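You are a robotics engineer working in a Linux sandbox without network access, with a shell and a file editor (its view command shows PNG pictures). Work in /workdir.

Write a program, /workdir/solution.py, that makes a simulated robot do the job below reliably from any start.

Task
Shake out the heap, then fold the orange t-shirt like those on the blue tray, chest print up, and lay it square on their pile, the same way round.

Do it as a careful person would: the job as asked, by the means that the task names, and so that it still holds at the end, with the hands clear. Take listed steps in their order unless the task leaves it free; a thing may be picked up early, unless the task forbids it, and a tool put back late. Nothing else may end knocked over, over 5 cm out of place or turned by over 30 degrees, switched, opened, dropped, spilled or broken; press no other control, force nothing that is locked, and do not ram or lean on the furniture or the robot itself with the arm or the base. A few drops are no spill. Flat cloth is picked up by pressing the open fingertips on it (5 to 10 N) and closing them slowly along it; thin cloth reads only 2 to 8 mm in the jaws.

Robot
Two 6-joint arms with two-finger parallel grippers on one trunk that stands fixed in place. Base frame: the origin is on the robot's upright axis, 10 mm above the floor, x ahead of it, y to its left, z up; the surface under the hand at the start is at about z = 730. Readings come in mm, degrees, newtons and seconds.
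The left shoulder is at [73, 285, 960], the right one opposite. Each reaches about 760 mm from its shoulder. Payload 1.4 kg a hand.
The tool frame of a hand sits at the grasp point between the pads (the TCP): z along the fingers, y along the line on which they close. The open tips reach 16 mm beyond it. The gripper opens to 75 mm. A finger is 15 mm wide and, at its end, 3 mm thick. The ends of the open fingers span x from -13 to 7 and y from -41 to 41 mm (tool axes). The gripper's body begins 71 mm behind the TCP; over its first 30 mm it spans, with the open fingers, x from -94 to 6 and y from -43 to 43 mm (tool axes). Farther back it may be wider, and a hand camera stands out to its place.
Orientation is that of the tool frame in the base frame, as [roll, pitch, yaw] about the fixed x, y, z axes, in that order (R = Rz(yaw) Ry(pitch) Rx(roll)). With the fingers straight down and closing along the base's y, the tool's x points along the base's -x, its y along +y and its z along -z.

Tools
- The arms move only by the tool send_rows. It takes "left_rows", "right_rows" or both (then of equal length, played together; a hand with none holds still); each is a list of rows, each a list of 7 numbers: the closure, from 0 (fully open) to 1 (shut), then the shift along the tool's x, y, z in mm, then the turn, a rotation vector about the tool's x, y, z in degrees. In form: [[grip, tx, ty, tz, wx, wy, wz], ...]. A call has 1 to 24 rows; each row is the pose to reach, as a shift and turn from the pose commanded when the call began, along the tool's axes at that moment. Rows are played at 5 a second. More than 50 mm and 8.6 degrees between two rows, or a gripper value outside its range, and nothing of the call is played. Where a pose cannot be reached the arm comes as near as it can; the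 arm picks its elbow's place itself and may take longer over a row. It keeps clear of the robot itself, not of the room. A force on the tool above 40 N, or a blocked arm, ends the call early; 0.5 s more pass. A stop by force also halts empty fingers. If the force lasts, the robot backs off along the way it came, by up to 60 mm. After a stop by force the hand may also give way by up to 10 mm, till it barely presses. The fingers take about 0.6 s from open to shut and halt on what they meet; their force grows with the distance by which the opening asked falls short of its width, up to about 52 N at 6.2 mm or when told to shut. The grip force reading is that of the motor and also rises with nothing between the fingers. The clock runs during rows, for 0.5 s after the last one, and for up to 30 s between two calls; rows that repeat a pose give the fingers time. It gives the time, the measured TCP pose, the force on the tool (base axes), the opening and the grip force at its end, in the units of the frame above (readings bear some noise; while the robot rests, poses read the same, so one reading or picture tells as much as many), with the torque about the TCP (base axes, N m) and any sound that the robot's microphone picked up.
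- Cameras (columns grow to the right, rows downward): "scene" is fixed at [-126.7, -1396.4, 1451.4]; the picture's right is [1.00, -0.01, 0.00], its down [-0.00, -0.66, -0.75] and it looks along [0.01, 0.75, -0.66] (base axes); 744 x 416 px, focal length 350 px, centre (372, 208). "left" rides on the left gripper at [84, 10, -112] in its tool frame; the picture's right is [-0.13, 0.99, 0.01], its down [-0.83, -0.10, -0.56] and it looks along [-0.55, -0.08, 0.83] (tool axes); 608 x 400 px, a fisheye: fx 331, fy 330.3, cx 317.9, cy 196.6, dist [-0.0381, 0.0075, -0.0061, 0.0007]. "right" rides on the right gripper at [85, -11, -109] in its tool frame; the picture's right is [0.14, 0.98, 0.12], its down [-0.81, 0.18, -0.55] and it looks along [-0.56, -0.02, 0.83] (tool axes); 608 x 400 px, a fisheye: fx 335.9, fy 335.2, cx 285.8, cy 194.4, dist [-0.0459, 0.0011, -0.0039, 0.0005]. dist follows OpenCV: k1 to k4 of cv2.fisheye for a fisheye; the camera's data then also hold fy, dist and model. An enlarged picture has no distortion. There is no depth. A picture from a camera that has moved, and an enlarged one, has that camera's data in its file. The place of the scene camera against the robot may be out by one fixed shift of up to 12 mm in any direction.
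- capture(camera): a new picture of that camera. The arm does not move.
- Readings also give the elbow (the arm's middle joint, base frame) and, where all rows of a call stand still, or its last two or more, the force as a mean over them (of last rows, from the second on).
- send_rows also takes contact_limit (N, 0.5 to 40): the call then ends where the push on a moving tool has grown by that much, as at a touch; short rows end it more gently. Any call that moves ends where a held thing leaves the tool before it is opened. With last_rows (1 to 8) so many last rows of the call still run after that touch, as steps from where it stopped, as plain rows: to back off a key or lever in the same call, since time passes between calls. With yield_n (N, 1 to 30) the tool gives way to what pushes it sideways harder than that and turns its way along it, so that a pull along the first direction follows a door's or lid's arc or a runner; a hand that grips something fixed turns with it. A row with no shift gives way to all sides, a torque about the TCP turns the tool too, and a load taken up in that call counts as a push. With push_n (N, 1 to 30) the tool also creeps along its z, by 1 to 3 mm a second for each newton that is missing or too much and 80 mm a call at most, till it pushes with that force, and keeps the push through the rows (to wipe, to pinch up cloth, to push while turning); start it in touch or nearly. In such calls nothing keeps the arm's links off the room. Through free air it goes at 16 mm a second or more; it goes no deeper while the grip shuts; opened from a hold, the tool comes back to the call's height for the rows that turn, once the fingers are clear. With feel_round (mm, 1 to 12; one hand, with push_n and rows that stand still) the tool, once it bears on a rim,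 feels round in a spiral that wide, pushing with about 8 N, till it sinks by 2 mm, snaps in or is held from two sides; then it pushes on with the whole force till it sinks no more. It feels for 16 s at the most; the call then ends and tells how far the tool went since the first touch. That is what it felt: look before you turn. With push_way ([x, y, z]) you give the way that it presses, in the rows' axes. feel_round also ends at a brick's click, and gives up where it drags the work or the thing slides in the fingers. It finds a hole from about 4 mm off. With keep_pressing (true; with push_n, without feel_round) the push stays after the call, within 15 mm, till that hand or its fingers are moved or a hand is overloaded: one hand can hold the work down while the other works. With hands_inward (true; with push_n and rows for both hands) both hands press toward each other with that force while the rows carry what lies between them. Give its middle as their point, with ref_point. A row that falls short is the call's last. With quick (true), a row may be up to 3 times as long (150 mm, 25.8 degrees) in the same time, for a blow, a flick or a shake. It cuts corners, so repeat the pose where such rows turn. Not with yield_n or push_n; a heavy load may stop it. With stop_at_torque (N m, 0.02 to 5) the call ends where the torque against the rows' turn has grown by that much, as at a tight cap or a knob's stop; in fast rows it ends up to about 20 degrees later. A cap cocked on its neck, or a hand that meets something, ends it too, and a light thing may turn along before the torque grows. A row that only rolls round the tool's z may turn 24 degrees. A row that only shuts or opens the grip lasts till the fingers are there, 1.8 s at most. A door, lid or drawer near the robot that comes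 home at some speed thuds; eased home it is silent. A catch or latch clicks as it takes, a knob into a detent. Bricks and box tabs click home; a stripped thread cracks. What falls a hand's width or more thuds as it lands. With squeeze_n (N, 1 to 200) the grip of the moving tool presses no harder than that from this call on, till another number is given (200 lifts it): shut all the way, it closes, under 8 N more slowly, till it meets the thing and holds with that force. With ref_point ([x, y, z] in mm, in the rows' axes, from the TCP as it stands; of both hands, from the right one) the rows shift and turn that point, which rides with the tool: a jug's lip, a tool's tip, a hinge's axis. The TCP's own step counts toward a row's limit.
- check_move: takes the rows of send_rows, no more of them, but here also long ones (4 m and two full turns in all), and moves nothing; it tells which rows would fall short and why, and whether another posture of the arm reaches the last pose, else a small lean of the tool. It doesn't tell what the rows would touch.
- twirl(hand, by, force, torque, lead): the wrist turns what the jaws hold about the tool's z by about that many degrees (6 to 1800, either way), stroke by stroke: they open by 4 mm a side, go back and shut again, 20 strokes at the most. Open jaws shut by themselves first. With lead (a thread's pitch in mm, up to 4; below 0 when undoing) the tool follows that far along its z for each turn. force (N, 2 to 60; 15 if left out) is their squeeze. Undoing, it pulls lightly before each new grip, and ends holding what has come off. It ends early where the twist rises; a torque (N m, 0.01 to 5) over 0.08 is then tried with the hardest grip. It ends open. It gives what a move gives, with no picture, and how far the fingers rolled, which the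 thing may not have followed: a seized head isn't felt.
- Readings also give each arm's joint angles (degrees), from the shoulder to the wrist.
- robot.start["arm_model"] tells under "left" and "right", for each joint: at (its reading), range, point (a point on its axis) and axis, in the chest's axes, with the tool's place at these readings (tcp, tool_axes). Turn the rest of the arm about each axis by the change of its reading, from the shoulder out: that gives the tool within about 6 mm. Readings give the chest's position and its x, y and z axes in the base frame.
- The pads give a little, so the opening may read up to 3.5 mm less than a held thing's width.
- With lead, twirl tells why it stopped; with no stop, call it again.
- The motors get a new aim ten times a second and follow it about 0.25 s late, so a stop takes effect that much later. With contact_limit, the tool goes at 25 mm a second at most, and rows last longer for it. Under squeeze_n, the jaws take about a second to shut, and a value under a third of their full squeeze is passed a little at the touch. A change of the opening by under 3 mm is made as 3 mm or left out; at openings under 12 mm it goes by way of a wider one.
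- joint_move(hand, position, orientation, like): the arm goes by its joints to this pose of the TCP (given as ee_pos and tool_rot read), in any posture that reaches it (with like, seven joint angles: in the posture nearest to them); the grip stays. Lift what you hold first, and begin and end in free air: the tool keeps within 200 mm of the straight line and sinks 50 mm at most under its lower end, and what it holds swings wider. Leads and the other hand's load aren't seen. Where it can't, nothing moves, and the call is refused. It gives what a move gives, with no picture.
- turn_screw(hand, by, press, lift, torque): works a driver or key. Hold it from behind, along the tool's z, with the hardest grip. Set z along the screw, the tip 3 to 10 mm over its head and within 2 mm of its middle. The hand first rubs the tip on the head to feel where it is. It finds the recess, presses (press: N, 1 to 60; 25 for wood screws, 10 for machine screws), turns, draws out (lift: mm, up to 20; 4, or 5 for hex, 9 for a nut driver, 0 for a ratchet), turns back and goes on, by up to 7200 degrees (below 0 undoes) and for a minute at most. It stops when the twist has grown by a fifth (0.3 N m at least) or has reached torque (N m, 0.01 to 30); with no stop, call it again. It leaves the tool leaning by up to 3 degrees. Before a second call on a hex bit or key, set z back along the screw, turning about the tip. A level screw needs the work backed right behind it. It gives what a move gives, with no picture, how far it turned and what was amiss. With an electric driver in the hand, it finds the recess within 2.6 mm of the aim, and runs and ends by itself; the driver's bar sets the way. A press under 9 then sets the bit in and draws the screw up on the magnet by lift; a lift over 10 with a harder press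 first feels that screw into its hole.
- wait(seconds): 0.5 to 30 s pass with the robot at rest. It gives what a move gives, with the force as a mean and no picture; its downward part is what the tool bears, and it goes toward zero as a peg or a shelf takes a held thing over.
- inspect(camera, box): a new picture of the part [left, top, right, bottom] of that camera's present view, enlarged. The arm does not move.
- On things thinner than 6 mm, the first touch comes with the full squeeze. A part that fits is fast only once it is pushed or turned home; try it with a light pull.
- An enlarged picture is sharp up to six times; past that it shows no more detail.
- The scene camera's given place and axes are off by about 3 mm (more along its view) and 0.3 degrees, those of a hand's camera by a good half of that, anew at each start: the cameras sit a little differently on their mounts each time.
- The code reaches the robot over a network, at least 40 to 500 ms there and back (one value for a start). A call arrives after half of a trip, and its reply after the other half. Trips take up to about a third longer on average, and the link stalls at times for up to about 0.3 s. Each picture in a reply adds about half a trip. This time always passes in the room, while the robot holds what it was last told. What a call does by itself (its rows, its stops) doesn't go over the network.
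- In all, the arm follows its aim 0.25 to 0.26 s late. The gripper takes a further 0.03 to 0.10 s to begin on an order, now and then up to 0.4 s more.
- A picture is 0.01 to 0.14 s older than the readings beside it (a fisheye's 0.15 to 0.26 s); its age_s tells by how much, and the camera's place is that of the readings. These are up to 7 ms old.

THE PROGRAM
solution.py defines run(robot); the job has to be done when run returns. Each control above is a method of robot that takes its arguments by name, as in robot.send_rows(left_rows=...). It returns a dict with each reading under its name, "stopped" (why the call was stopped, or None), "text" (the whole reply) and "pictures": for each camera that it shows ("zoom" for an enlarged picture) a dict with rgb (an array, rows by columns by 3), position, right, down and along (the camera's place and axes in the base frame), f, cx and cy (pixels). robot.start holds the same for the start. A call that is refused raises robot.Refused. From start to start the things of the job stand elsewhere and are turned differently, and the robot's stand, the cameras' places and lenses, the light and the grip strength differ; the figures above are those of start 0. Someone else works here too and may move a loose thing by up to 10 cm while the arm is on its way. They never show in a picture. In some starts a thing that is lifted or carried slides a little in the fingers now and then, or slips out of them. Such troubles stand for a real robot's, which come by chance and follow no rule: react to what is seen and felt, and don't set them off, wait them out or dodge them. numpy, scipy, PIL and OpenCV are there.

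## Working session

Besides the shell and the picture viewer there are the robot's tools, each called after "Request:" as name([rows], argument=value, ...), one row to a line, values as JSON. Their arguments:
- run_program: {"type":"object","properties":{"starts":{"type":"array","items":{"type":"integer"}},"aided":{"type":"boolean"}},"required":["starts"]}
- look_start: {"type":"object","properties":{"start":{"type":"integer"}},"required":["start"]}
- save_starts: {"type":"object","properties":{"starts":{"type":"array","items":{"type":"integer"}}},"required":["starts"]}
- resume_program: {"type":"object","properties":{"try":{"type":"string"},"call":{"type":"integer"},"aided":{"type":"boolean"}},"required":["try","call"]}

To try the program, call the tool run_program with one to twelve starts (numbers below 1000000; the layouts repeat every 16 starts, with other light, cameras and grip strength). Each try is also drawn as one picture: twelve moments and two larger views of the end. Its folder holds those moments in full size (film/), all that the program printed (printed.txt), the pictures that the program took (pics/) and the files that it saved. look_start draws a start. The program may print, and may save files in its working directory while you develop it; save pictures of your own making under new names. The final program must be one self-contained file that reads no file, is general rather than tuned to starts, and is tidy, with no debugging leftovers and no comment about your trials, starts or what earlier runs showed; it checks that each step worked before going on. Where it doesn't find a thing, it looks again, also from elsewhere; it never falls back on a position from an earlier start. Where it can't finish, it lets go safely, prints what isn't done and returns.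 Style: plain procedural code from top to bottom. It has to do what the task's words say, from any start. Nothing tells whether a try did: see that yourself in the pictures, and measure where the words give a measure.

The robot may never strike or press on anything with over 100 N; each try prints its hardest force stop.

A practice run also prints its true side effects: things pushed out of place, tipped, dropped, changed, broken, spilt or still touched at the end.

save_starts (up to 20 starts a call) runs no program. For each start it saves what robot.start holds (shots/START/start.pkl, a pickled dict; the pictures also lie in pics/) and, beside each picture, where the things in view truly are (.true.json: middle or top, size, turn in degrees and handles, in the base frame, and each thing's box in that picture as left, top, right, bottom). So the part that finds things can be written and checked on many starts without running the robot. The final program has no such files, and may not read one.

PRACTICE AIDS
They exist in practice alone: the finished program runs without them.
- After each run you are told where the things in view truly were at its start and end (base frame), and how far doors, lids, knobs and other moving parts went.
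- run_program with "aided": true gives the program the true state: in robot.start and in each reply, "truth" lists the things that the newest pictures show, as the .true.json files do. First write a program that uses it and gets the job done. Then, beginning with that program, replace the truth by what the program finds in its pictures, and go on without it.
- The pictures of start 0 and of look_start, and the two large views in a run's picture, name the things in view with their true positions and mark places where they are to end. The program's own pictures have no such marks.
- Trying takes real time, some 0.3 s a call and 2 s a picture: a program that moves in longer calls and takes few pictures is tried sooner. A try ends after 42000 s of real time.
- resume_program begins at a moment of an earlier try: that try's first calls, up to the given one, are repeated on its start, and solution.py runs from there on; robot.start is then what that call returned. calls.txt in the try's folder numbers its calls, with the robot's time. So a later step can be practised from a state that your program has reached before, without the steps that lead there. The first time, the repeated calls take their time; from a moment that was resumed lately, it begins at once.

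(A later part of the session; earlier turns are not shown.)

```bash
cd /workdir && cat src/d_find.py src/e_unfold.py
```

```text
# ---------------------------------------------------------------- recognising the shirt

# Half of the flat shirt's outline in mm, across from its middle and down from the collar's tips.
HALF_OUTLINE = np.array([[0, 19], [73, 0], [95, 19], [207, 60], [362, 165], [287, 292], [242, 277], [243, 420], [243, 680], [0, 680]], float)
NECK, COLLAR, SHOULDER_SEAM, SLEEVE, CUFF, UNDERARM, CHEST_SIDE, WAIST_SIDE, HEM = range(9)
PRINT_MIDDLE, PRINT_SIZE = np.array([0.0, 193.0]), np.array([180.0, 62.0])
PILE_HEIGHT = 44.0
# Where the flat shirt is pinched; the places for folding the far side are measured from the fold.
SHOULDER_GRIP, SLEEVE_GRIP, HEM_GRIP = np.array([[200.0, 80.0], [335.0, 172.0], [224.0, 660.0]])
FAR_GRIPS = np.array([[5.0, 60.0], [18.0, 658.0]])
# How much each edge counts in placing the outline, for it where it shows, and against it where it lies beside the cloth.
EDGE_WEIGHTS = np.array([1, 2, 1, 0.3, 0.3, 0.5, 1, 1, 0.2])
EVIDENCE = np.array([0.8, 0.3, 1, 0.5, 0.5, 0.3, 1.2, 2, 1.2])
COUNTER_EVIDENCE = np.array([0.2, 0.1, 0.3, 0.1, 0.1, 0.1, 0.6, 0.8, 0.2])


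def outline_samples(corners):
    """Points every 10 mm along an outline, their outward normals, and the edges that they lie on."""
    steps = np.diff(corners, axis=0)
    counts = np.maximum(length(steps) // 10, 1).astype(int)
    edges = np.repeat(np.arange(len(steps)), counts)
    shares = np.concatenate([(np.arange(count) + 0.5) / count for count in counts])
    return corners[edges] + shares[:, None] * steps[edges], unit(steps[edges, ::-1] * [1, -1]), edges


SAMPLES, NORMALS, EDGES = outline_samples(HALF_OUTLINE)


def lookup(image, xy):
    pixels = np.clip(np.round(to_map(xy)).astype(int), 0, np.array(MAP_SHAPE[::-1]) - 1)
    return image[pixels[..., 1], pixels[..., 0]]


def distance_field(mask):
    """For each place its distance outside the mask in mm, and the direction away from the mask."""
    outside, inside = (cv2.distanceTransform(m.astype(np.uint8), cv2.DIST_L2, 0) for m in (~mask, mask))
    distance = cv2.GaussianBlur(outside - inside + mask - 0.5, (0, 0), 1.5) * MAP_MM
    return np.dstack([distance, unit(-np.dstack(np.gradient(distance)))])


def placed(pose, points):
    """Where points of the flat shirt lie. A pose is the collar's place, the heading to the hem, and the side (1 or -1)."""
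    pose, points = np.asarray(pose)[..., None, :], np.atleast_2d(points)
    return pose[..., :2] + points[..., 1:] * direction(pose[..., 2]) + points[..., :1] * direction(pose[..., 2] + 90 * pose[..., 3])


def unplaced(pose, xy):
    pose = np.asarray(pose)[..., None, :]
    return np.stack([((xy - pose[..., :2]) * direction(pose[..., 2] + angle * pose[..., 3])).sum(-1) for angle in (90, 0)], -1)


def tray_corners(rig, poses=None):
    return placed(rig["tray"] if poses is None else poses, np.array([[-1, -1], [1, -1], [1, 1], [-1, 1]]) * rig["room"][10:12] / 2)


def matches(field, poses, points, normals, tolerance):
    """How well each point of an outline lies on the silhouette (0 to 1), where it is, and the field there."""
    xy = placed(poses, points)
    there = lookup(field, xy)
    agreement = ((placed(poses, points + normals) - xy) * there[..., 1:]).sum(-1)
    return np.exp(-0.5 * (there[..., 0] / tolerance) ** 2) * np.clip((agreement - 0.55) / 0.3, 0, 1), xy, there


def refine(field, poses, points, normals, weights, tolerances, inertia=0.3):
    """Shifts and turns the poses till the outline lies on the silhouette."""
    poses = np.array(poses, float)
    for tolerance in tolerances:
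        match, xy, there = matches(field, poses, points, normals, tolerance)
        pivot = np.average(xy, -2, weights)
        arms = (xy - pivot[..., None, :]) / 150
        J = np.stack([there[..., 1], there[..., 2], arms[..., 0] * there[..., 2] - arms[..., 1] * there[..., 1]], -2)
        weighted = J * (match * weights)[..., None, :]
        step = -np.linalg.solve(weighted @ np.swapaxes(J, -1, -2) + inertia * np.eye(3), weighted @ there[..., :1])[..., 0]
        angle, lever = np.degrees(step[..., 2] / 150), poses[..., :2] - pivot
        poses[..., :2] = pivot + step[..., :2] + length(lever)[..., None] * direction(heading(lever) + angle)
        poses[..., 2] += angle
    return poses


def outside_print(points):
    return length(np.maximum(np.abs(points - PRINT_MIDDLE) - PRINT_SIZE / 2, 0))


def find_side(rig, sight):
    """Fits one side of the flat shirt to the silhouette, trying each of its corners as that of the hem.
    Returns the best pose and how well each edge of the outline shows there."""
    rim, field, top = sight["rim"], sight["field"].copy(), grow(map_polygon(rig["table"]), -6)
    field[~top, 1:] = 0
    cover = lookup(ndimage.gaussian_filter(sight["shirt"] * 1.0, 12), rim)
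    corners = rim[(cover == ndimage.minimum_filter1d(cover, 9, mode="wrap")) & (cover < max(0.42, cover.min() + 0.01))]
    poses = [[*corner - placed([0, 0, way, side], HALF_OUTLINE[HEM])[0], way, side]
             for corner in corners for side in (1, -1) for way in range(45 - 90 * side, 316 - 90 * side, 6)]
    poses = refine(field, poses, SAMPLES, NORMALS, EDGE_WEIGHTS[EDGES], (25, 20, 15, 12, 10, 8, 8))
    match, xy, there = matches(field, poses, SAMPLES, NORMALS, 14)
    members = np.eye(len(EDGE_WEIGHTS))[EDGES] / np.bincount(EDGES)
    shown = np.where(lookup(top, xy), match, 0.6 * (there[..., 0] < 70)) @ members
    astray = np.clip(np.abs(there[..., 0]) / 80 - 0.25, 0, 1) @ members
    best = np.argmax(shown @ EVIDENCE - astray @ COUNTER_EVIDENCE + 0.1 * poses[:, 3])
    return poses[best], shown[best]


def locate_tray(rig, views):
    """Brings the tray's pose up to date, by the place where its outline has blue inside and none outside."""
    rgb = from_above(rig, views, rig["room"][12])[0]
    blueness = np.log(cv2.blur(rgb, (2, 2)) + 6.0) @ [-0.6, -0.4, 1.0]
    region = grow(map_polygon(tray_corners(rig)), 120) & map_polygon(rig["table"]) & rgb.any(-1) & (orangeness(rgb) < 0.1)
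    blue = np.interp(blueness, np.percentile(blueness[region], [60, 95]), [-1, 1]) * (orangeness(rgb) < 0.1) * rgb.any(-1)
    points, normals, _ = outline_samples(unplaced(rig["tray"], tray_corners(rig))[[0, 1, 2, 3, 0]])
    for step, count in ((10.0, 12), (3.0, 5), (1.0, 4)):
        field, steps = ndimage.gaussian_filter(blue, max(step / 4, 1)), np.arange(-count, count + 1) * step
        poses = rig["tray"] + np.stack(np.meshgrid(steps, steps, steps / 3.5, 0), -1).reshape(-1, 4)
        inner, outer = (lookup(field, placed(poses, points + out * (1 + 0.8 * step) * normals)) for out in (-1, 1))
        rig["tray"] = poses[np.argmax((inner - outer).sum(-1))]


def find_print(rgb, mask):
    """The points of the dark blue print on orange cloth."""
    tint = cv2.GaussianBlur(orangeness(rgb), (0, 0), 0.7)
    return MAP_POINTS[grow(mask & rgb.any(-1), -10) & (tint < 0.62 * np.median(tint[mask]))]


def find_shirt(rig, views):
    """The silhouette of the shirt on the table, the part of it that can be pinched, its rim and its print; or None."""
    rgb, cloth = from_above(rig, views, 7.0)
    table, tray = map_polygon(rig["table"]), map_polygon(tray_corners(rig))
    shirt = largest_blob(grow(grow(cloth & ~grow(tray, -4) & grow(table, 15), -4), 4))
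    free = grow(shirt, -8 * min(rig["misses"], 3)) & grow(table, -5) & ~grow(tray, 5)
    if (free & ~grow(tray, 45)).sum() < 200:
        return None
    rim = from_map(max(cv2.findContours(shirt.astype(np.uint8), cv2.RETR_EXTERNAL, cv2.CHAIN_APPROX_NONE)[0], key=len)[::5, 0])
    return {"shirt": shirt, "free": free, "field": distance_field(shirt), "rim": rim, "print": find_print(rgb, shirt)}


def measure(mask, way):
    """The pose of a folded shirt whose collar points against the heading way, its size, and its two sides every 10 mm."""
    points = MAP_POINTS[mask]
    pose = np.r_[points.mean(0), way, 1]
    for _ in range(4):
        across, down = unplaced(pose, points).T
        top, bottom = np.percentile(down, [0.05, 99.5])
        stations = np.arange(top + 65, max(bottom - 25, top + 120), 10)
        slices = np.digitize(down, stations)
        sides = np.array([extreme(across, slices, range(1, len(stations))) for extreme in (ndimage.minimum, ndimage.maximum)])
        slope, middle = np.polyfit(stations[1:] - 5 - top, sides.mean(0), 1)
        pose = np.r_[placed(pose, [middle, top])[0], pose[2] + np.degrees(slope), 1]
    width = np.median(sides[1] - sides[0])
    return {"pose": pose, "length": bottom - top, "width": width, "sides": sides, "fill": len(points) * MAP_MM ** 2 / (bottom - top - 20) / max(width, 1)}


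def find_pile(rig, views):
    """The pile's size, pose and print, and the tray's pose; the collar is at the end that is less square."""
    rgb, cloth = from_above(rig, views, PILE_HEIGHT - 2)
    mask = largest_blob(grow(grow(cloth & from_above(rig, views, 20.0)[1] & map_polygon(tray_corners(rig)), -4), 4))
    if mask.sum() < 5000:
        raise Trouble("the pile on the tray is not in sight")
    way = rig["tray"][2]
    down = MAP_POINTS[mask] @ direction(way)
    pile = measure(mask, way if (down < down.min() + 25).sum() < (down > down.max() - 25).sum() else way + 180)
    return {**pile, "print": unplaced(pile["pose"], find_print(rgb, mask)), "tray": rig["tray"]}


def pile_pose(rig):
    """The pose of the pile, which goes along with the tray."""
    pose, tray = rig["pile"]["pose"], rig["pile"]["tray"]
    return np.r_[placed(rig["tray"], unplaced(tray, pose[:2]))[0], pose[2] + rig["tray"][2] - tray[2], 1]


def lies_square(rig, views):
    """Whether nothing sticks out over the pile's edges, and the whole print shows over that of the shirt below."""
    pile, pose = rig["pile"], pile_pose(rig)
    rgb, cloth = from_above(rig, views, PILE_HEIGHT + 10)
    stack = largest_blob(grow(grow(cloth & grow(map_polygon(tray_corners(rig)), 100), -4), 4))
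    letters = unplaced(pose, find_print(rgb, stack))
    if len(letters) <= 0.6 * len(pile["print"]):
        return False
    across, down = unplaced(pose, MAP_POINTS[stack]).T
    overhangs = np.array([-across.min(), across.max(), -down.min(), down.max()]) - [pile["width"] / 2, pile["width"] / 2, 0, pile["length"]]
    shift = letters.mean(0) - pile["print"].mean(0)
    slant = np.degrees(np.polyfit(*letters.T, 1)[0] - np.polyfit(*pile["print"].T, 1)[0])
    note("SQUARE", overhangs, shift, slant.round(1), len(letters), len(pile["print"]), letters.std(0), pile["print"].std(0))
    return overhangs.max() < 24 and np.abs(shift).max() < 24 and abs(slant) < 8


def spot_on_shirt(sight, pose, point):
    """Where a point of the flat shirt lies, going by the outline round it."""
    weights = np.exp(-(length(SAMPLES - point) / 130) ** 2)
    return placed(refine(sight["field"], pose, SAMPLES, NORMALS, weights, (20, 14, 10, 8), inertia=1.0), point)[0]


def shows_print(sight, pose):
    return (outside_print(unplaced(pose, sight["print"])) < 25).sum() > max(120, 0.6 * len(sight["print"]))


def tip_spot(sight, score):
    """A spot just inside the cloth's point of highest score, and the heading in which that tip points."""
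    points = MAP_POINTS[sight["free"]]
    tip = points[np.argmax(score[sight["free"]])]
    out = unit(tip - points[length(points - tip) < 80].mean(0))
    return np.r_[tip - 27 * out, heading(out)]


def out_of_reach(rig, hand, xy):
    return np.maximum(reach(rig, hand, xy) - 676, 0)


def spot_near(rig, sight, hand, xy):
    """The nearest spot that lies well on the cloth and on the table, and that this hand reaches."""
    spots = MAP_POINTS[sight["free"]]
    outside = np.maximum(lookup(sight["field"], spots)[:, 0] + 15, lookup(distance_field(map_polygon(rig["table"])), spots)[:, 0] + 18)
    return spots[np.argmin(length(spots - xy[:2]) + 12 * out_of_reach(rig, hand, spots) + 5 * np.maximum(outside, 0))]


def end_spot(rig, sight, hand, way):
    """A spot at the cloth's end toward this heading, and the heading in which that end points."""
    spot = tip_spot(sight, MAP_POINTS @ direction(way))
    return np.r_[spot_near(rig, sight, hand, spot), spot[2]]


def sharpest_tip(rig, sight):
    """A spot at the narrowest tip that the right hand reaches."""
    score = -ndimage.gaussian_filter(sight["shirt"] * 1.0, 20) - out_of_reach(rig, "right", MAP_POINTS) / 20
    return spot_near(rig, sight, "right", tip_spot(sight, score))


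# ---------------------------------------------------------------- shaking out

# The hands' way with the hanging shirt: share of the distance from the table's near edge, and height.
SHAKE = ((1, 580), (1, 480), (1, 600), (0.9, 480), (0.7, 590), (0.45, 575), (0.2, 560), (0.05, 545), (0, 520))
BRING = ((1, 580), (0.85, 580), (0.55, 575), (0.25, 560), (0.05, 545), (0, 520))
LAY = ((0, 480), (0, 425), (0, 360), (0, 290), (0.03, 220), (0.12, 160), (0.26, 110), (0.42, 70), (0.58, 45), (0.74, 30), (0.88, 28),
       (0.97, 28), (1, 26))


def free_length(rig, poses=None):
    """The length of the table to the right of the tray."""
    return table_coordinates(rig, tray_corners(rig, poses))[..., 1].min(-1) - rig["room"][2]


def left_end(rig):
    """How far to the left the shirt may lie."""
    return min(rig["room"][2] + free_length(rig) - 25, 200)


def shake_with_one_hand(rig, spot, height=3.0, **how):
    """Lifts the shirt clear of the table by one spot, shakes it and lays it down lengthwise."""
    spot = at_height(spot, rig["table_z"] + height)[None]
    high, low = np.array([[[360.0, -450, 1570]], [[360.0, -450, 1445]]])
    first, last = np.array([[75.0, -550]]), np.array([[360.0, min(left_end(rig), 120) - 20]])
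    while reach(rig, "right", on_table(rig, *last[0])) > 695:
        last -= [8, 3]
    above, touching, down = (on_table(rig, *(first + share * (last - first)).T, height) for share, height in ((0, 725), (0.2, 590), (1, 25)))
    path = route(spot, (spot + up(60), 70), (at_height(0.6 * spot + 0.4 * high, spot[:, 2] + 330), 130), (low - up(100), 130), (high, 80),
                 (low, 130), (high, 130), (low, 130), (high, 130), (above, 65), (touching, 70), (down, 110))
    ridges = heading(path - FOOT["right"]) - np.interp(path[..., 2], [1000, 1500], [0, 80])
    plan = plan_carry(rig, ["right"], path, ridges, grip_firmness=0.06)
    pinch(rig, plan, **how)
    set_down(rig, plan)


def abreast(rig, depth, height, span, shift):
    """Places for the left and the right hand, side by side over the free part of the table."""
    return on_table(rig, depth, (rig["room"][2] + left_end(rig)) / 2 + shift + np.array([span, -span]) / 2, height)


def swing(start, goal, shares):
    """Rows for two hands that turn the line between them rather than shorten it."""
    shares = np.asarray(shares)[:, None]
    a, b = start[0] - start[1], goal[0] - goal[1]
    spans = length(a[:2]) + shares * (length(b[:2]) - length(a[:2]))
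    lines = np.c_[direction(heading(a) + shares[:, 0] * wrap(heading(b) - heading(a))) * spans, a[2] + shares * (b[2] - a[2])]
    middles = start.mean(0) + shares * (goal.mean(0) - start.mean(0))
    return np.stack([middles + lines / 2, middles - lines / 2], 1)


def lift_and_stretch(rig, spots, ridges, expected, raised, shift):
    """Lifts the shirt by two spots and parts the hands till it is taut; returns their attitudes and the distance that keeps it so."""
    spots = at_height(spots, rig["table_z"] + 3)
    span = min(length(spots[0] - spots[1]), 720)
    path = swing(spots, abreast(rig, 100, 0, span, shift), [0, 0, 0.1, 0.25, 0.45, 0.65, 0.85, 1])
    path = path + np.array([0, 0.1, 0.27, 0.45, 0.63, 0.8, 0.92, 1])[:, None, None] * at_height(np.zeros((2, 2)), 580 + raised)
    lines = np.unwrap(heading(path[:, 0] - path[:, 1]), period=360)[[*range(8), 7], None]
    span = np.clip(expected + 65, span + 65, span + 140)
    path = np.vstack([path, [abreast(rig, 100, 580 + raised, span, shift)]])
    twists = np.clip(wrap(ridges - lines[0], 180), -70, 20) * np.linspace(1, 0, len(path))[:, None]
    plan = plan_carry(rig, HANDS, path, lines + twists, grip_firmness=0.1, either_way=False)
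    pinch(rig, plan)
    while True:
        follow(rig, plan, slice(5, -4))
        reached = length((fingertips(rig, "left") - fingertips(rig, "right"))[:2])
        if span - reached > 28 or span > 830:
            return plan["angles"][-5], reached - 0.3 * (span - reached)
        span += 90
        path = np.array([abreast(rig, 100, 580 + raised, span - less, shift) for less in (90, 0)])
        plan = plan_carry(rig, HANDS, path, lines[-1], held=plan["angles"][-5])


def shake_with_both_hands(rig, spots, ridges, expected=700.0, hem=(0, 0), farthest=655.0, depth=510.0, way=SHAKE):
    """Shakes the shirt out by two spots, lowers it past the table's near edge and draws it up over that, away from the robot.
    A hand at the hem is held a little higher, so that the collar hangs flat."""
    order = np.argsort(-spots[:, 1])
    spots, ridges, hem = spots[order], np.broadcast_to(ridges, 2)[order], np.array(hem)[order]
    raised, shift = 45.0 * hem, 25.0 * (hem[0] - hem[1])
    held, span = lift_and_stretch(rig, spots, ridges, expected, raised, shift)
    near, far = np.maximum(200 - abreast(rig, 0, 0, span, shift)[:, 0], -40), np.full(2, depth)
    for _ in range(60):
        near += 2 * (length((abreast(rig, near, 0, span, shift) - FEET)[:, :2]) < 215)
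        far -= 4 * np.array([reach(rig, hand, spot) > farthest for hand, spot in zip(HANDS, abreast(rig, far, 0, span, shift))])
    far = np.minimum(far, far.min() + 50)
    path = [abreast(rig, near + share * (100 - near), height + raised, span, shift) for share, height in way]
    path += [abreast(rig, near + share * (far - near), height + raised * (1 - share), span, shift) for share, height in LAY]
    set_down(rig, plan_carry(rig, HANDS, np.array(path), rig["table_yaw"] + 90, held=held), 4)


def lies_flat(pose, shown):
    """Whether the shirt lies along the table with its collar to the right, and its near side shows from the collar to the hem."""
    parts = [shown[NECK:SLEEVE].mean() > 0.5, shown[SLEEVE:CHEST_SIDE].mean() > 0.25, shown[CHEST_SIDE:HEM].mean() > 0.6, shown[HEM] > 0.4]
    return pose[3] > 0 and abs(wrap(pose[2] - 90)) < 25 and all(parts)


def shake_again(rig, sight, state):
    """Makes the shake that suits how the shirt lies, and tells how it should lie then:
    in a long "bunch", "spread" from two hands, or on its front with the far side "folded" in."""
    rig["shakes"] = rig["shakes"] + 1 if state in ("spread", "folded") else 0
    ends = np.array([end_spot(rig, sight, hand, rig["table_yaw"] + way) for hand, way in zip(HANDS, (63, -117))])
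    spot = ends[1] if state in ("bunch", "packet") else sharpest_tip(rig, sight)
    if state == "bunch" and length(ends[0, :2] - ends[1, :2]) > 570 - 30 * rig["repeats"]:
        shake_with_both_hands(rig, ends, ends[:, 2])
        return "spread"
    if rig["shakes"]:
        pose, shown = find_side(rig, sight)
        note("FIT", round(shown @ EVIDENCE, 1), pose, (shown * 100).round(), len(sight["print"]), shows_print(sight, pose))
        if lies_flat(pose, shown) and shows_print(sight, pose) and rig["shakes"] < 10:
            places = FAR_GRIPS + [rig["size"][1] / 2, 0]
            spots = np.array([spot_on_shirt(sight, pose, place) for place in places])
            shake_with_both_hands(rig, spots, pose[2], length(places[1] - places[0]), (0, 1), 720, 478.0, BRING)
            return "folded"
        corner = tip_spot(sight, -length(MAP_POINTS - placed(pose, HALF_OUTLINE[HEM] + [70, 110])[0]))[:2]
        hem, hem_from_right = (spot_near(rig, sight, hand, corner) for hand in HANDS)
        shoulder = spot_near(rig, sight, "right", spot_on_shirt(sight, pose, SHOULDER_GRIP))
        wide_open = lies_flat(pose, shown) or sight["shirt"].sum() * MAP_MM ** 2 > 240000
        likely = shown @ EVIDENCE > (2.8 if pose[2] < 76 else 5.4)
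        promising = pose[3] > 0 and rig["shakes"] < (10 if wide_open else 4 if likely else 0)
        if promising and length(hem - corner) < 70 and hem[1] > shoulder[1] + 100 and length(hem - shoulder) > 400:
            shake_with_both_hands(rig, np.array([shoulder, hem]), heading(hem - shoulder), length(HEM_GRIP - SHOULDER_GRIP), (0, 1), 695)
            return "spread"
        if length(hem_from_right - corner) < 70:
            spot = hem_from_right
    shake_with_one_hand(rig, spot)
    return "bunch"


def far_fold(sight, pose):
    """How far the folded far side lies from the shirt's middle, at the shoulder and at the hem, and how crooked it is."""
    across, down = unplaced(pose, MAP_POINTS[sight["shirt"]]).T
    stations = np.arange(70, 650, 20)
    edge = -ndimage.minimum(across, np.digitize(down, stations), range(1, len(stations)))
    line = np.polyfit(stations[1:] - 10, edge, 1)
    return np.polyval(line, [60, 665]), np.abs(edge - np.polyval(line, stations[1:] - 10)).max()
```

```bash
cd /workdir && cat src/f_fold.py src/g_main.py
```

```text
# ---------------------------------------------------------------- folding

# Friction of cloth on the table, and how far a shirt that is drawn along by its hem drifts toward the robot.
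FRICTION, DRIFT = 0.5, 21.0
# The y where both hands reach the collar, and the tray's radius of gyration.
COLLAR_Y, TRAY_GYRATION = -340.0, 200.0
# The way to the pile: shares of the turn and of the height, then distance beyond the place of release and share of the shirt's length.
LIFT = np.array([[0, 0, 0.02, 0.08, 0.19, 0.34, 0.52, 0.7, 0.85, 0.95], [0, 0.12, 0.34, 0.58, 0.8, 0.95, 1, 1, 1, 1]])
TRAIL = ((125, 1.17), (155, 1.17), (196, 1.17), (250, 1.18), (285, 1.18), (270, 1.03), (225, 0.76), (158, 0.53), (86, 0.33), (26, 0.17), (0, 0.05))
# Turn, tilt and side of the left and the right hand at four stations of that way.
FLIP = np.array([[0, 42, -12, -6, 3, -12], [0, 35, 15, 0, -8, 15], [0, 35, 65, 10, -8, 70], [5, 35, 40, 35, 20, 55]])


def carry(rig, path, ridges, leans=0.0, strokes=0, sweeps=(0.0, 0.0), stiffness=0.0, **how):
    """Pinches the cloth with both hands at the path's first row and lets go so many strokes before its last."""
    plan = plan_carry(rig, HANDS, path, ridges, leans, sweeps=sweeps, stiffness=stiffness)
    pinch(rig, plan, **how)
    set_down(rig, plan, strokes=strokes)


def stroked(path, way, distance):
    """The path with two more rows, on which the opened fingers stroke the pinched edge flat."""
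    return np.vstack([path, [path[-1] + at_height(share * distance * direction(way), rise) for share, rise in ((0.5, 0), (1, 4))]])


def fold_near_side(rig, sight, pose, line):
    """Turns the near sleeve and hem corner over onto the shirt's back, about a line so far from its middle at the shoulder and the hem."""
    candidates = np.array([spot_on_shirt(sight, pose, SLEEVE_GRIP - shift * np.array([0.8, 0.6])) for shift in range(0, 90, 8)])
    sleeve = candidates[np.argmax(np.minimum(table_coordinates(rig, candidates)[:, 0], 24))]
    grips = unplaced(pose, np.array([spot_on_shirt(sight, pose, HEM_GRIP), sleeve]))
    lines = np.interp(grips[:, 1], FAR_GRIPS[:, 1], line + [5, 0])
    radii = grips[:, 0] - lines
    path = [at_height(placed(pose, grips), rig["table_z"] + 3)]
    for out, rise in ((0.93, 0.2), (0.75, 0.5), (0.45, 0.8), (0.1, 0.97), (-0.2, 0.92), (-0.5, 0.72), (-0.75, 0.45), (-0.92, 0.2), (-1, 0)):
        xy = placed(pose, np.c_[lines + out * radii + 8 * (1 - out), grips[:, 1] + [5, 0]])
        path.append(at_height(xy, rig["table_z"] + np.array([16, 22]) + rise * (radii - 15)))
    path = stroked(np.array(path), pose[2] - 90, 40)
    carry(rig, path, pose[2], np.linspace(0, 30, len(path))[:, None, None] * direction(pose[2] - 90), 2, opening=44)


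def near_side_grips(strip):
    """Spots at the hem and at the shoulder on the near side of the lengthwise folded shirt."""
    return placed(strip["pose"], np.c_[strip["sides"][1, [-3, 2]] - 18, [strip["length"] - 40, 85]])


def pull_nearer(rig, strip):
    """Draws the lengthwise folded shirt by its near side to the table's near right corner."""
    spots = at_height(near_side_grips(strip), rig["table_z"] + 4)
    hem = on_table(rig, 365 - rig["room"][0], min(35, left_end(rig) - 45), 14)
    shoulder = hem - (length(spots[0] - spots[1]) + 4) * at_height(direction(82), 0)
    shoulder[0] += max(25 - table_coordinates(rig, shoulder)[0], 0)
    path = route(spots, (spots + up(12), 20), (np.array([hem, shoulder]), 55))
    carry(rig, path, heading(path[:, :1] - path[:, 1:]), stiffness=0.1, opening=46)


def fold_in_half(rig, strip, wanted):
    """Lifts the hem, draws the shirt along till its collar is within both hands' reach, and lays the hem on the shoulders."""
    pose, free = strip["pose"], strip["length"] - 30
    spots = at_height(placed(pose, np.c_[strip["sides"][::-1, -1] + [-24, 24], [free, free]]), rig["table_z"] + 4)
    ahead = at_height(direction(pose[2]), 0)
    goal = COLLAR_Y - spots[:, 1].mean()
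    lying = free + FRICTION * 280 - np.sqrt((FRICTION * 280) ** 2 + 280 ** 2 + 2 * FRICTION * 280 * free)
    top = goal - (2 * wanted - 15 - free) + lying + FRICTION * lying * np.arccosh(1 + 280 / (FRICTION * lying))
    radius = (free - 90) / 2
    way = list(route((0, 0, 0), (np.array([0, 0, 25]), 30), (np.array([0.3 * top, 0, 150]), 65), (np.array([top, 0, 280]), 50)))
    way += [(top, 0, 280), ((top + goal + radius) / 2, DRIFT / 2, 280)]
    way += [(goal + radius * (1 - out), DRIFT, 24 + rise * (radius - 24))
            for out, rise in ((0, 0.95), (0.2, 0.88), (0.45, 0.7), (0.68, 0.48), (0.86, 0.26), (0.97, 0.08), (1, 0))]
    path = stroked(spots + (np.array(way) @ turn(2, pose[2]).T)[:, None], pose[2] + 180, 45)
    carry(rig, path, pose[2] + 90, -np.linspace(7, 30, len(path))[:, None, None] * ahead[:2], 2, 25 * ahead, 0.1, opening=60)


def push_tray(rig, cost):
    """Pushes the tray by its left or right rim, with the shut left hand, to the pose of least cost."""
    pushes = []
    for side, ahead, slant in itertools.product((1, -1), range(-160, 161, 10), range(-16, 17, 4)):
        contact, way = np.array([side * (rig["room"][10] / 2 + 4), ahead]), slant - 90 * side
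        yaws = rig["tray"][2] + np.degrees(contact[::-1] @ direction(way - 90) / TRAY_GYRATION ** 2) * np.arange(0, 180, 6)
        steps = 6 * direction(yaws + way)
        poses = np.c_[rig["tray"][:2] + np.cumsum(steps, 0) - steps[0], yaws, np.ones(len(yaws))]
        path = np.vstack([placed(poses[:1], contact + [side * 24, 0]), placed(poses, contact)])
        fine = (np.abs(length(path - FOOT["left"][:2]) - 430) < 188) & (table_coordinates(rig, path)[..., 1] < rig["room"][3] - 8)
        costs = np.where(np.cumprod(fine)[1:], cost(poses) + 0.1 * abs(slant), np.inf)
        last = np.argmin(costs)
        pushes.append((costs[last], path[:last + 2], np.r_[yaws[0], yaws[:last + 1]] - 90 * side))
    _, path, ways = min(pushes, key=lambda push: push[0])
    plan = plan_carry(rig, ["left"], at_height(path, rig["table_z"] + 2), ways[:, None] + 90, 15 * direction(ways)[:, None])
    approach(rig, plan, 1)
    follow(rig, plan, [1, 2, 3, 4, 4], forces=up([0, 0, 0, -1, -1]))
    rows = [*range(5, len(path) + 4), -5, -5, -5]
    follow(rig, plan, rows, forces=at_height(7 * direction(np.r_[ways[1:], [ways[-1]] * 3]) * np.minimum(np.arange(len(rows)) / 3, 1)[:, None], -1)[:, None])
    follow(rig, plan, slice(-5, None), shifts=at_height(-12 * direction(ways[-1]), 0))


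def tray_shift(poses, home):
    """How far the tray is from a pose, in mm; a degree counts as two."""
    return length((poses - home) * [1, 1, 2, 0])


def pile_strain(rig, poses):
    """By how much the pile is too far for the right hand (mm) and too much turned for the left wrist (two for a degree)."""
    pose = pile_pose(rig)
    spots = placed(poses, unplaced(rig["tray"], placed(pose, [[105, 35], [-80, rig["size"][0] - 15]])))
    twist = wrap(heading(spots[..., 1, :] - FOOT["left"][:2]) + 180 - pose[2] - poses[..., 2] + rig["tray"][2])
    return np.maximum(reach(rig, "right", spots[..., 0, :]) - 698, 0) + 2 * np.maximum(twist - 20, 0)


def shift_tray(rig, lack):
    """Pushes the tray just so far as is needed, and remembers where it stood."""
    if rig["tray_home"] is None:
        rig["tray_home"] = rig["tray"]
    push_tray(rig, lambda poses: lack(poses) + 0.1 * tray_shift(poses, rig["tray_home"]))


def put_tray_back(rig):
    """Pushes the tray back to where it stood; tells whether it is there."""
    for tries_left in range(5, -1, -1):
        if rig["tray_home"] is None:
            return True
        try:
            look(rig)
            if tray_shift(rig["tray"], rig["tray_home"]) < 42 - 6 * tries_left:
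                rig["tray_home"] = None
            elif tries_left:
                push_tray(rig, lambda poses: tray_shift(poses, rig["tray_home"]))
        except Trouble as trouble:
            print(trouble)
            let_go_safely(rig)
    return rig["tray_home"] is None


def lay_on_pile(rig, packet):
    """Hangs the folded shirt by its fold, turns its front away from the robot, swings it out and lays it on the pile, collar first."""
    pile, across, hang = rig["pile"], (packet["width"] / 2 - 60) * np.array([1, -1]), packet["length"] + 5
    spots = at_height(placed(packet["pose"], np.c_[across, [packet["length"] - 30] * 2]), rig["table_z"] + 5)
    end = (pile["length"] + packet["length"]) / 2 - 11
    trail = [at_height(placed(pile["pose"], np.c_[-across - [7, -7], [end - ahead] * 2]), rig["table_z"] + PILE_HEIGHT + rise * hang) for ahead, rise in TRAIL]
    path = swing(spots, at_height(trail[0], spots[0, 2]), LIFT[0]) + up(LIFT[1] * (trail[0] - spots)[0, 2])
    path = stroked(np.vstack([path, trail]), pile["pose"][2] + np.array([-12, 12]), 45)
    turns, tilts, sides = np.array([np.interp(range(len(path)), [0, 6, 14, 20], column) for column in FLIP.T]).reshape(2, 3, -1).transpose(1, 2, 0)
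    ridges = np.unwrap(heading(path[:, 1] - path[:, 0]), period=360)[:, None] + turns
    leans = tilts[..., None] * direction(ridges) + sides[..., None] * direction(ridges + 90)
    plan = plan_carry(rig, HANDS, path, ridges, leans, sweeps=25 * direction(ridges[0] + 90), stiffness=0.2, either_way=False)
    pinch(rig, plan, opening=58, force=9)
    set_down(rig, plan, strokes=2)


def smooth(rig):
    """Strokes the shirt on the pile from its middle to both sides, at several places along it."""
    stroke = np.array([[78, 45, 0, 0], [78, 12, 0, 0], [78, -2, 0, 2], [90, -2, 1, 2.5], [104, -2, 2, 2.5], [115, -2, 2, 2], [119, 12, 0, 0], [115, 45, 0, 0]])
    pose, stations = pile_pose(rig), rig["pile"]["length"] - np.array([215, 125, 35])
    out, height, pull, press = np.tile(stroke, (len(stations), 1)).T
    spots = np.stack(np.broadcast_arrays(np.outer(out, [-1, 1]), np.repeat(stations, len(stroke))[:, None]), -1)
    outward = direction(pose[2] + np.array([-90, 90]))
    path = at_height(placed(pose, spots), rig["table_z"] + PILE_HEIGHT + height[:, None])
    plan = plan_carry(rig, HANDS, path, heading(path - FEET), -25 * outward, grip_firmness=0.06)
    approach(rig, plan, 1)
    follow(rig, plan, slice(1, None), forces=np.pad(at_height(pull[:, None, None] * outward, -press[:, None]), [(3, 4), (0, 0), (0, 0)]))


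# ---------------------------------------------------------------- the job

MOST_STEPS, STEPS_FOR_A_NEW_START = 90, 22


def is_neat(shape, size):
    """Whether a folded shirt has this length and width, straight sides and full corners."""
    note("NEAT", shape["pose"], round(shape["length"]), round(shape["width"]), round(shape["fill"], 3), shape["sides"][:, ::4].round().ravel())
    bulges = np.abs(shape["sides"]) - shape["width"] / 2
    return (abs(shape["length"] - size[0]) < 0.05 * size[0] and abs(shape["width"] - size[1]) < 19
            and -25 < bulges.min() and bulges.max() < 14 and shape["fill"] > 0.96)


def step_on_table(rig, views, sight, state):
    """Makes the next fold if the last step came out well, else shakes the shirt out. Returns the state that should follow."""
    wanted, width = rig["size"]
    if state == "folded":
        pose, shown = find_side(rig, sight)
        far, crooked = far_fold(sight, pose)
        note("FAR", pose, (shown * 100).round(), far, crooked, len(sight["print"]))
        if lies_flat(pose, shown) and len(sight["print"]) < 100 and np.abs(far - width / 2).max() < 18 and crooked < 14:
            rig["way"] = pose[2]
            fold_near_side(rig, sight, pose, width + 0.4 * (far.mean() - width / 2) - far)
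            return "strip"
    if state == "strip":
        strip = measure(sight["shirt"], rig["way"])
        grips = near_side_grips(strip)
        if not is_neat(strip, (HALF_OUTLINE[HEM, 1] - 10, width - 5)):
            shake_with_both_hands(rig, grips, rig["way"], length(grips[0] - grips[1]), (1, 0), 700)
            return "spread"
        if grips[:, 0].max() > 400:
            pull_nearer(rig, strip)
            return "strip"
        fold_in_half(rig, strip, wanted)
        return "packet"
    if state == "packet" and is_neat(measure(sight["shirt"], rig["way"]), (wanted - 5, width)):
        rig["pile"] = find_pile(rig, views)
        if pile_strain(rig, rig["tray"]) > 22 + 6 * rig["repeats"]:
            taken = table_coordinates(rig, sight["rim"])[:, 1].max() - rig["room"][2] + 20
            shift_tray(rig, lambda poses: pile_strain(rig, poses) + 3 * np.maximum(taken - free_length(rig, poses), 0))
            return "packet"
        rig["carried"] = True
        lay_on_pile(rig, measure(sight["shirt"], rig["way"]))
        return "laid"
    if state == "bunch" and free_length(rig) < 695 - 15 * rig["repeats"]:
        shift_tray(rig, lambda poses: np.maximum(725 - free_length(rig, poses), 0))
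        return "bunch"
    return shake_again(rig, sight, state)


def next_step(rig, state, steps_left):
    """Looks at how things lie and makes one step. Returns the state that should follow."""
    views = look(rig)
    if "pile" not in rig:
        rig["pile"] = find_pile(rig, views)
        rig["size"] = rig["pile"]["length"], rig["pile"]["width"] - 4
        note("PILE", rig["pile"]["pose"], rig["size"])
    sight = find_shirt(rig, views)
    if sight is not None:
        return step_on_table(rig, views, sight, state)
    if not rig["carried"]:
        raise Trouble("the loose shirt is not in sight")
    if state == "laid":
        smooth(rig)
        return "smoothed"
    if lies_square(rig, views):
        if state != "smoothed":
            raise Trouble("the loose shirt is not in sight")
        return "done"
    if steps_left < STEPS_FOR_A_NEW_START:
        return "askew"
    shake_with_one_hand(rig, placed(pile_pose(rig), [60, rig["size"][0] - 90])[0], PILE_HEIGHT + 8, opening=30, force=4)
    return "bunch"


def job(rig, state="heap"):
    """Goes from step to step till the shirt lies on the pile; returns the last state."""
    for steps_left in range(MOST_STEPS, 0, -1):
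        try:
            before, state = state, next_step(rig, state, steps_left)
            rig.update(misses=0, repeats=rig["repeats"] + 1 if state == before else 0)
        except Trouble as trouble:
            print("Trying again:", trouble)
            rig["misses"] += 1
            lifted = any(holds(rig, hand) and fingertips(rig, hand)[2] > rig["table_z"] + 40 for hand in HANDS)
            if (lifted or rig["misses"] > 1) and state not in ("laid", "smoothed"):
                state = "heap"
            let_go_safely(rig)
        if state in ("done", "askew") or rig["misses"] > 6:
            break
    return state


def run(robot):
    rig = {"robot": robot, "reply": robot.start, "misses": 0, "repeats": 0, "shakes": 0, "tray_home": None, "carried": False}
    rig["aim"] = {hand: np.r_[read_joints(rig, hand), 1 - robot.start[hand + "_grip_width"] / 75] for hand in HANDS}
    try:
        hold_still(rig)
        survey(rig)
    except Trouble as trouble:
        print(f"Not done: the shirt is untouched, because {trouble}.")
        return
    state = job(rig)
    if not put_tray_back(rig):
        print("Not done: the tray is not back in its place.")
    if state == "done":
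        print("The shirt is folded and lies on the pile.")
    elif state in ("laid", "smoothed", "askew"):
        print("Not done: the shirt is on the pile, but not smooth and square on it.")
    else:
        print("Not done: the shirt is not folded and laid on the pile.")
```

```bash
cd /workdir && cat src/dev.py src/dev2.py src/dev3.py; cat st.py fin.py trn.py t10.py; ls runs | tail -30; ls
```

```text
import pickle, time, os, traceback
np.set_printoptions(precision=1, suppress=True, linewidth=200)
LOG = []


def note(*a):
    with open("log.txt", "a") as f:
        print(*a, file=f)


def pack(o):
    if isinstance(o, dict):
        return {k: 0 if k == "field" else (("png", cv2.imencode(".png", v.astype(np.uint8))[1], v.dtype) if k in ("rgb", "free", "shirt", "cloth") else pack(v)) for k, v in o.items() if k not in ("robot", "log", "bare")}
    if isinstance(o, list):
        return [pack(v) for v in o]
    return o


def keep(tag, o):
    pickle.dump(pack(o), open(f"k{len(LOG):02d}_{tag}.pkl", "wb"))
    LOG.append(tag)


class Spy:
    def __init__(s, robot):
        s.r, s.start, s.Refused, s.truth, s.t0, s.clock = robot, robot.start, robot.Refused, {}, time.time(), robot.start.get("clock", 0)
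        s.calls = 0

    def __getattr__(s, name):
        def call(**kw):
            t = time.time()
            r = getattr(s.r, name)(**kw)
            seen = set()
            s.calls += 1
            for thing in r.get("truth") or []:
                n = thing["name"] + ("2" if thing["name"] in seen else "")
                seen.add(n)
                s.truth[n] = thing
            if name in ("send_rows", "wait"):
                n = max([len(kw.get(h + "_rows", [])) for h in HANDS])
                note(f"[{r['clock']:.1f} +{r['clock'] - s.clock:.1f} w{time.time() - t:.0f}/{time.time() - s.t0:.0f}] {name} n{n} {'Q' if kw.get('quick') else ''}", r["stopped"] or "",
                     *[f"{h[0]}: {np.array(r[h + '_ee_pos'])} F{np.array(r[h + '_ft_force'])} g{r[h + '_grip_width']}/{r[h + '_grasp_force']}" for h in HANDS if h + "_rows" in kw or name == "wait"])
                extra = [l for l in r["text"].splitlines() if not l.startswith(("left_", "right_", "clock", "chest", "truth")) and "joints allow" not in l]
                if extra:
                    note("    TEXT", " | ".join(extra)[:600])
                s.clock = r["clock"]
            return r
        return call


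def look(rig):
    views, zooms = [], []
    for k, q in enumerate(OVERVIEW + rig["misses"] % 3 * np.array([-4, -5, 6, 0, 0, 0])):
        travel(rig, {"left": np.r_[q * MIRROR, 1], "right": np.r_[q, 1]}, rest=1)
        views += [take_view(rig, hand) for hand in HANDS]
        zooms += [take_view(rig, hand, [150, 0, 450, 300]) for hand in ZOOMS.get(NOW[0], ())]
    side = scene_zoom(rig, (480, -30, 760), 600)
    locate_tray(rig, views)
    keep("look", dict(views=views, zooms=zooms, side=side, tray=rig["tray"], truth=dict(rig["robot"].truth)))
    note("LOOK", len(LOG) - 1)
    note("TRAY", rig["tray"], "calls", rig["robot"].calls)
    return views


ZOOMS, NOW = {"smoothed": ["left"]}, ["heap"]
T0, LIMIT = time.time(), 95


def out_of_time():
    return time.time() - T0 > LIMIT * 60 or os.path.exists("/workdir/ctl/stop")


def scene_zoom(rig, at, radius):
    cam = SCENE[0]
    (u, v), r = project(cam, np.array(at, float)), radius * cam["f"] / length(np.array(at) - cam["position"])
    h, w = cam["rgb"].shape[:2]
    try:
        return rig["robot"].inspect(camera="scene", box=[int(max(u - r, 0)), int(max(v - r * 0.7, 0)), int(min(u + r, w)), int(min(v + r * 0.7, h))])["pictures"]["zoom"]
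    except Exception as e:
        note("zoom", e)


def snap(rig, tag, cams=()):
    tips = np.array([fingertips(rig, h) for h in HANDS])
    pics = [scene_zoom(rig, tips.mean(0) - [0, 0, (tips[:, 2].mean() - rig["table_z"]) / 2], 450)] + [rig["robot"].capture(camera=c)["pictures"][c] for c in cams]
    keep("snap_" + tag, dict(pics=pics, truth=dict(rig["robot"].truth), tips=tips))
    note("SNAP", len(LOG) - 1, tag, tips.ravel())


SCENE = []
SNAPS = {"lay_on_pile": (-6,), "fold_in_half": (-6,)}
plain_plan_carry, plain_set_down = plan_carry, set_down


def caller():
    return [f.name for f in traceback.extract_stack() if f.name not in ("<lambda>", "carry", "plan_carry", "set_down", "caller")][-1]


def plan_carry(rig, *a, **k):
    try:
        p = plain_plan_carry(rig, *a, **k)
    except Trouble as e:
        v = e.__traceback__.tb_next.tb_frame.f_locals
        m = margins(rig, v["hands"], v["path"], v["angles"])
        note("NOPLAN", caller(), v["room"].round(), m.argmin(-1), v["path"][4].ravel(), v["angles"][4].ravel())
        raise
    room = margins(rig, p["hands"], p["path"], p["angles"])
    if len(p["path"]) > 11:
        note("PLAN", caller(), len(p["path"]), room.min().round(), *np.unravel_index(room.argmin(), room.shape), p["path"][4].ravel(), p["angles"][4].ravel(), p["path"][-5].ravel(), p["angles"][-5].ravel())
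    return p


def set_down(rig, plan, first=5, *a, **k):
    for stop in SNAPS.get(caller(), ()):
        stop %= len(plan["path"])
        follow(rig, plan, slice(first, stop))
        snap(rig, caller(), HANDS)
        first = stop
    plain_set_down(rig, plan, first, *a, **k)


plain_next_step, plain_run, plain_survey, plain_job = next_step, run, survey, job


def next_step(rig, state, steps_left):
    if out_of_time():
        look(rig)
        return "askew"
    NOW[0] = state
    note("STATE", state, rig["tray_home"], "calls", rig["robot"].calls)
    try:
        return plain_next_step(rig, state, steps_left if REDO else 0)
    except Trouble as t:
        note("TROUBLE", t)
        raise


def survey(rig):
    if rig["robot"].start["clock"] < 1:
        plain_survey(rig)
        return keep("rig", rig)
    old = pickle.load(open(f"/workdir/runs/{RESUME['run']}/k00_rig.pkl", "rb"))
    rig.update({k: old[k] for k in ("errors", "room", "table", "tray", "table_z", "table_yaw")})
    SCENE[0] = pickle.load(open(f"/workdir/shots/{int(RESUME['run'].split('start')[1]) % 16}/start.pkl", "rb"))["pictures"]["scene"]
    for hand in HANDS:
        if rig["aim"][hand][6] > 0.75:
            rig["aim"][hand][6] = 1
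    if RESUME.get("slid"):
        rig["tray_home"] = rig["tray"]
    if "pile" in RESUME:
        rig["pile"] = find_pile(rig, saved_look(rig, RESUME["pile"]))
        rig["size"] = rig["pile"]["length"], rig["pile"]["width"] - 4
    rig.update(RESUME.get("rig", {}))
    keep("rig", rig)


def saved_look(rig, name):
    k = unpack(pickle.load(open("/workdir/runs/" + name + "_look.pkl", "rb")))
    rig["tray"] = k["tray"]
    return k["views"]


def job(rig):
    if rig["robot"].start["clock"] < 1:
        state = plain_job(rig)
    elif "op" in RESUME:
        state = RESUME["op"](rig, saved_look(rig, RESUME["sight"]))
        NOW[0] = "smoothed"
        look(rig)
    else:
        state = plain_job(rig, RESUME["state"])
    note("END", state)
    return state


def run(robot):
    SCENE.append(robot.start["pictures"].get("scene"))
    plain_run(Spy(robot))


def unpack(o):
    if isinstance(o, dict):
        return {k: unpack(v) for k, v in o.items()}
    if isinstance(o, list):
        return [unpack(v) for v in o]
    if isinstance(o, tuple) and len(o) == 3 and isinstance(o[0], str) and o[0] == "png":
        return cv2.imdecode(o[1], -1).astype(o[2])
    return o
REDO = True
SNAPS = {}
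LIMIT = 105
plain_lies_square = lies_square
def lies_square(rig, views):
    note("STRICT", plain_lies_square(rig, views))
    return time.time() - T0 > 68 * 60 or NOW[0] != "smoothed" and plain_lies_square(rig, views)
"""st.py run starts: one line a step"""
import sys,re
for n in sys.argv[2].split(','):
    log=open(f'/workdir/runs/{sys.argv[1]}_start{n}/log.txt').read();print('== start',n)
    for s in log.split('STATE ')[1:]:
        k=re.search(r'LOOK (\d+)',s);o=[(k[1] if k else '-'),s.split()[0],'@'+re.search(r'calls (\d+)',s)[1]]
        for l in s.splitlines():
            l=re.sub(r'\s+',' ',l).replace('. ',' ').replace('[ ','[').replace('.]',']');w=l.split()
            if not w:continue
            if w[0]=='FIT':o.append('FIT '+w[1]+' h'+w[4]+' '+w[5].strip(']')+' '+re.search(r'\] (\d+ \w)',l)[1])
            elif w[0]=='FAR':o.append('FAR '+l.split('] ',2)[2][:22])
            elif w[0]=='NEAT':o.append('NEAT '+l.split('] ',1)[1].split('[')[0]+'%d..%d'%(lambda v:(min(v),max(v)))([abs(int(x)) for x in l.split('[')[-1].strip(']').split()]))
            elif w[0]=='STRICT':o.append(w[1][0])
            elif w[0]=='PLAN' and w[1]!='shake_with_both_hands':o.append(w[1].replace('shake_with_','').replace('lift_and_stretch','both')+('('+w[3][:-2]+')')*(float(w[3])<0))
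            elif w[0]=='NOPLAN':o.append('NOPLAN '+w[1])
            elif w[0] in('TROUBLE','SQUARE','END'):o.append(l[:90])
        t=re.findall(r' w\d+/(\d+)\]',s);print(' '.join(o),f'|{int(t[-1])//60}m' if t else '')
"""fin.py RUN starts: the look after smoothing, from above and from the side"""
import sys,re
from hires import *
from mont import mont
cols=[]
for n in sys.argv[2].split(','):
  n,*want=n.split(':');d=f'runs/{sys.argv[1]}_start{n}';rig=load(d+'/k00_rig.pkl');log=open(d+'/log.txt').read()
  for i in want or re.findall(r'STATE smoothed(?:(?!STATE).)*?LOOK (\d+)',log,re.S):
    k=load(f'{d}/k{int(i):02d}_look.pkl');k['views']=[v for v in k['views'] if v['hand']=='left']
    x,y=k['tray'][:2].round();top=cv2.resize(hires(k,rig,(x-225,x+225,y-200,y+200),.6,56),(360,405),interpolation=cv2.INTER_AREA)
    c=k['side'];u,v=S.project(c,np.array([x+10,y,rig['table_z']+45]))
    cv2.putText(top,f'{n}:{i}',(3,14),0,.5,(0,255,255),1)
    cols.append(np.vstack([top,cv2.resize(cv2.getRectSubPix(c['rgb'][...,::-1].copy(),(230,90),(u,v)),(360,141),interpolation=cv2.INTER_CUBIC)]))
    T=k['truth']
    if T:
        t=T['orange t-shirt'];p=max((v for n,v in T.items() if n.startswith('folded')),key=lambda v:v['top_z']);pose=np.r_[p['centre'][:2],k['tray'][2],1]
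        f=lambda a,o=0:' '.join('%d,%d'%tuple(x) for x in (sorted(S.unplaced(pose,np.array(a)[...,:2]).round(),key=lambda p:(p[1]<0,p[0]<0)) if o else S.unplaced(pose,np.array(a)[...,:2]).round()))
        print(f'{n}:{i} corners(left,ahead)',f(t['corners'],1),'| hem,sleeves',f(t['own_corners']),'| neck',f(t['neck']),'| thick',t['top_z']-p['top_z'],'| pile',f(p['corners'],1))
mont(cols,'v/m.jpg',min(len(cols),6 if len(cols)>10 else 5 if len(cols)>8 or len(cols)==5 else 4),*((470,310) if len(cols)>10 else (546,360)))
"""trn.py RUN starts: tray (true, error of estimate), pile in the tray's frame, shirt's corners in the top pile shirt's frame"""
import sys,re,glob,pickle,numpy as np
np.set_printoptions(precision=0,suppress=True,linewidth=200)
for n in sys.argv[2].split(','):
    d=f'runs/{sys.argv[1]}_start{n}';log=open(d+'/log.txt').read();m=re.search(r'STATE (?:packet|laid).*?LOOK (\d+)',log,re.S)
    if not m:continue
    last=None
    for f in sorted(glob.glob(d+'/k*_look.pkl')):
        i=int(f.split('/k')[1][:2])
        if i<int(m[1]):continue
        k=pickle.load(open(f,'rb'));T=k['truth'];t=T['orange t-shirt'];tr=T.get('shirt tray')
        P=sorted((v for q,v in T.items() if q.startswith('folded')),key=lambda v:-v['top_z'])
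        a=np.radians(k['tray'][2]);R=np.array([[-np.sin(a),np.cos(a)],[np.cos(a),np.sin(a)]])
        g=lambda p,o:' '.join('%d,%d'%tuple(x) for x in np.atleast_2d((np.array(p)[...,:2]-o[:2])@R))
        op=re.search(rf'LOOK {i}\n(?:(?!LOOK).)*?PLAN (\w+)',log,re.S)
        c=sorted(t['corners'],key=lambda p:tuple(((np.array(p[:2])-t['centre'][:2])@R<0)[::-1]))
        on=t['centre'][1]>100
        if on and last and 'push' in last and len(sys.argv)<4:continue
        print(f'{n}:{i}',k['tray'][:3],'true',tr and np.r_[tr['centre'][:2],tr['yaw']+90 if 'yaw' in tr else 0],'pile',g([p['centre'] for p in P],k['tray']),('| '+g(c,P[0]['centre'])+' neck '+g(t['neck'],P[0]['centre'])+' hem '+g(t['own_corners'][:2],P[0]['centre'])+' th %d'%(t['top_z']-P[0]['top_z']))*on,op and op[1][:6])
        last=op and op[1]
import sys,re
from hires import *
import importlib.util
sp=importlib.util.spec_from_file_location('sol','/workdir/solution.py');M=importlib.util.module_from_spec(sp);sp.loader.exec_module(M)
M.note=lambda*a:0;M.set_down=lambda*a,**k:0;PL=[]
M.pinch=lambda rig,plan,**k:PL.append(plan)
def get(d,i):
    rig=load(f'runs/{d}/k00_rig.pkl');k=load(f'runs/{d}/k{i:02d}_look.pkl');rig['tray']=k['tray'];rig['pile']=M.find_pile(rig,k['views']);rig['size']=rig['pile']['length'],rig['pile']['width']-4
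    return rig,k
if __name__=='__main__':
  for d,i,st,rows in (('030_start21',7,'folded',range(1,6)),('030_start19',13,'packet',range(21,31))):
    rig,k=get(d,i);M.step_on_table(rig,k['views'],M.find_shirt(rig,k['views']),st);p=PL[-1];print(rig['errors']['right'][:6],rig['errors']['right'][13:16])
    for r in rows:
        q=M.motor_joints(rig,'right',p['path'][r,1],M.attitude(*p['angles'][r,1]));P,R=M.forward('right',q)[:2];c=P+M.HAND_CORNERS@R.T
        print(r,q.round(),p['angles'][r,1].round(),P.round(),c[:,[0,2]].round().ravel())
027_start12
027_start13
027_start14
027_start15
027_start2
027_start3
027_start6
027_start7
027_start9
028_start8
029_start0
029_start1
029_start10
029_start2
029_start3
029_start7
029_start8
029_start9
030_start16
030_start17
030_start18
030_start19
030_start20
030_start21
030_start22
030_start23
030_start25
030_start28
030_start29
030_start31
__pycache__
a.log
b.log
b.sh
build.sh
cache.py
cache2.py
chain.py
ctl
e1.py
ed.py
fake.py
fin.py
fin.sh
fits.py
gs.py
hem.py
hem2.py
hires.py
lg.sh
lk.py
lm.py
mont.py
old
pics
prog.py
q.py
q2.py
q3.py
runs
sg.py
shots
show.py
sim
sn.py
solution.py
src
st.py
start0
t1.py
t10.py
t2.py
t3.py
t4.py
t5.py
t6.py
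t7.py
t8.py
t9.py
tc.py
tf.py
tl.py
tm.py
tm2.py
tm3.py
tm4.py
top.log
tp.py
tq.py
tr.py
trn.py
tt.py
v
vw.py
```

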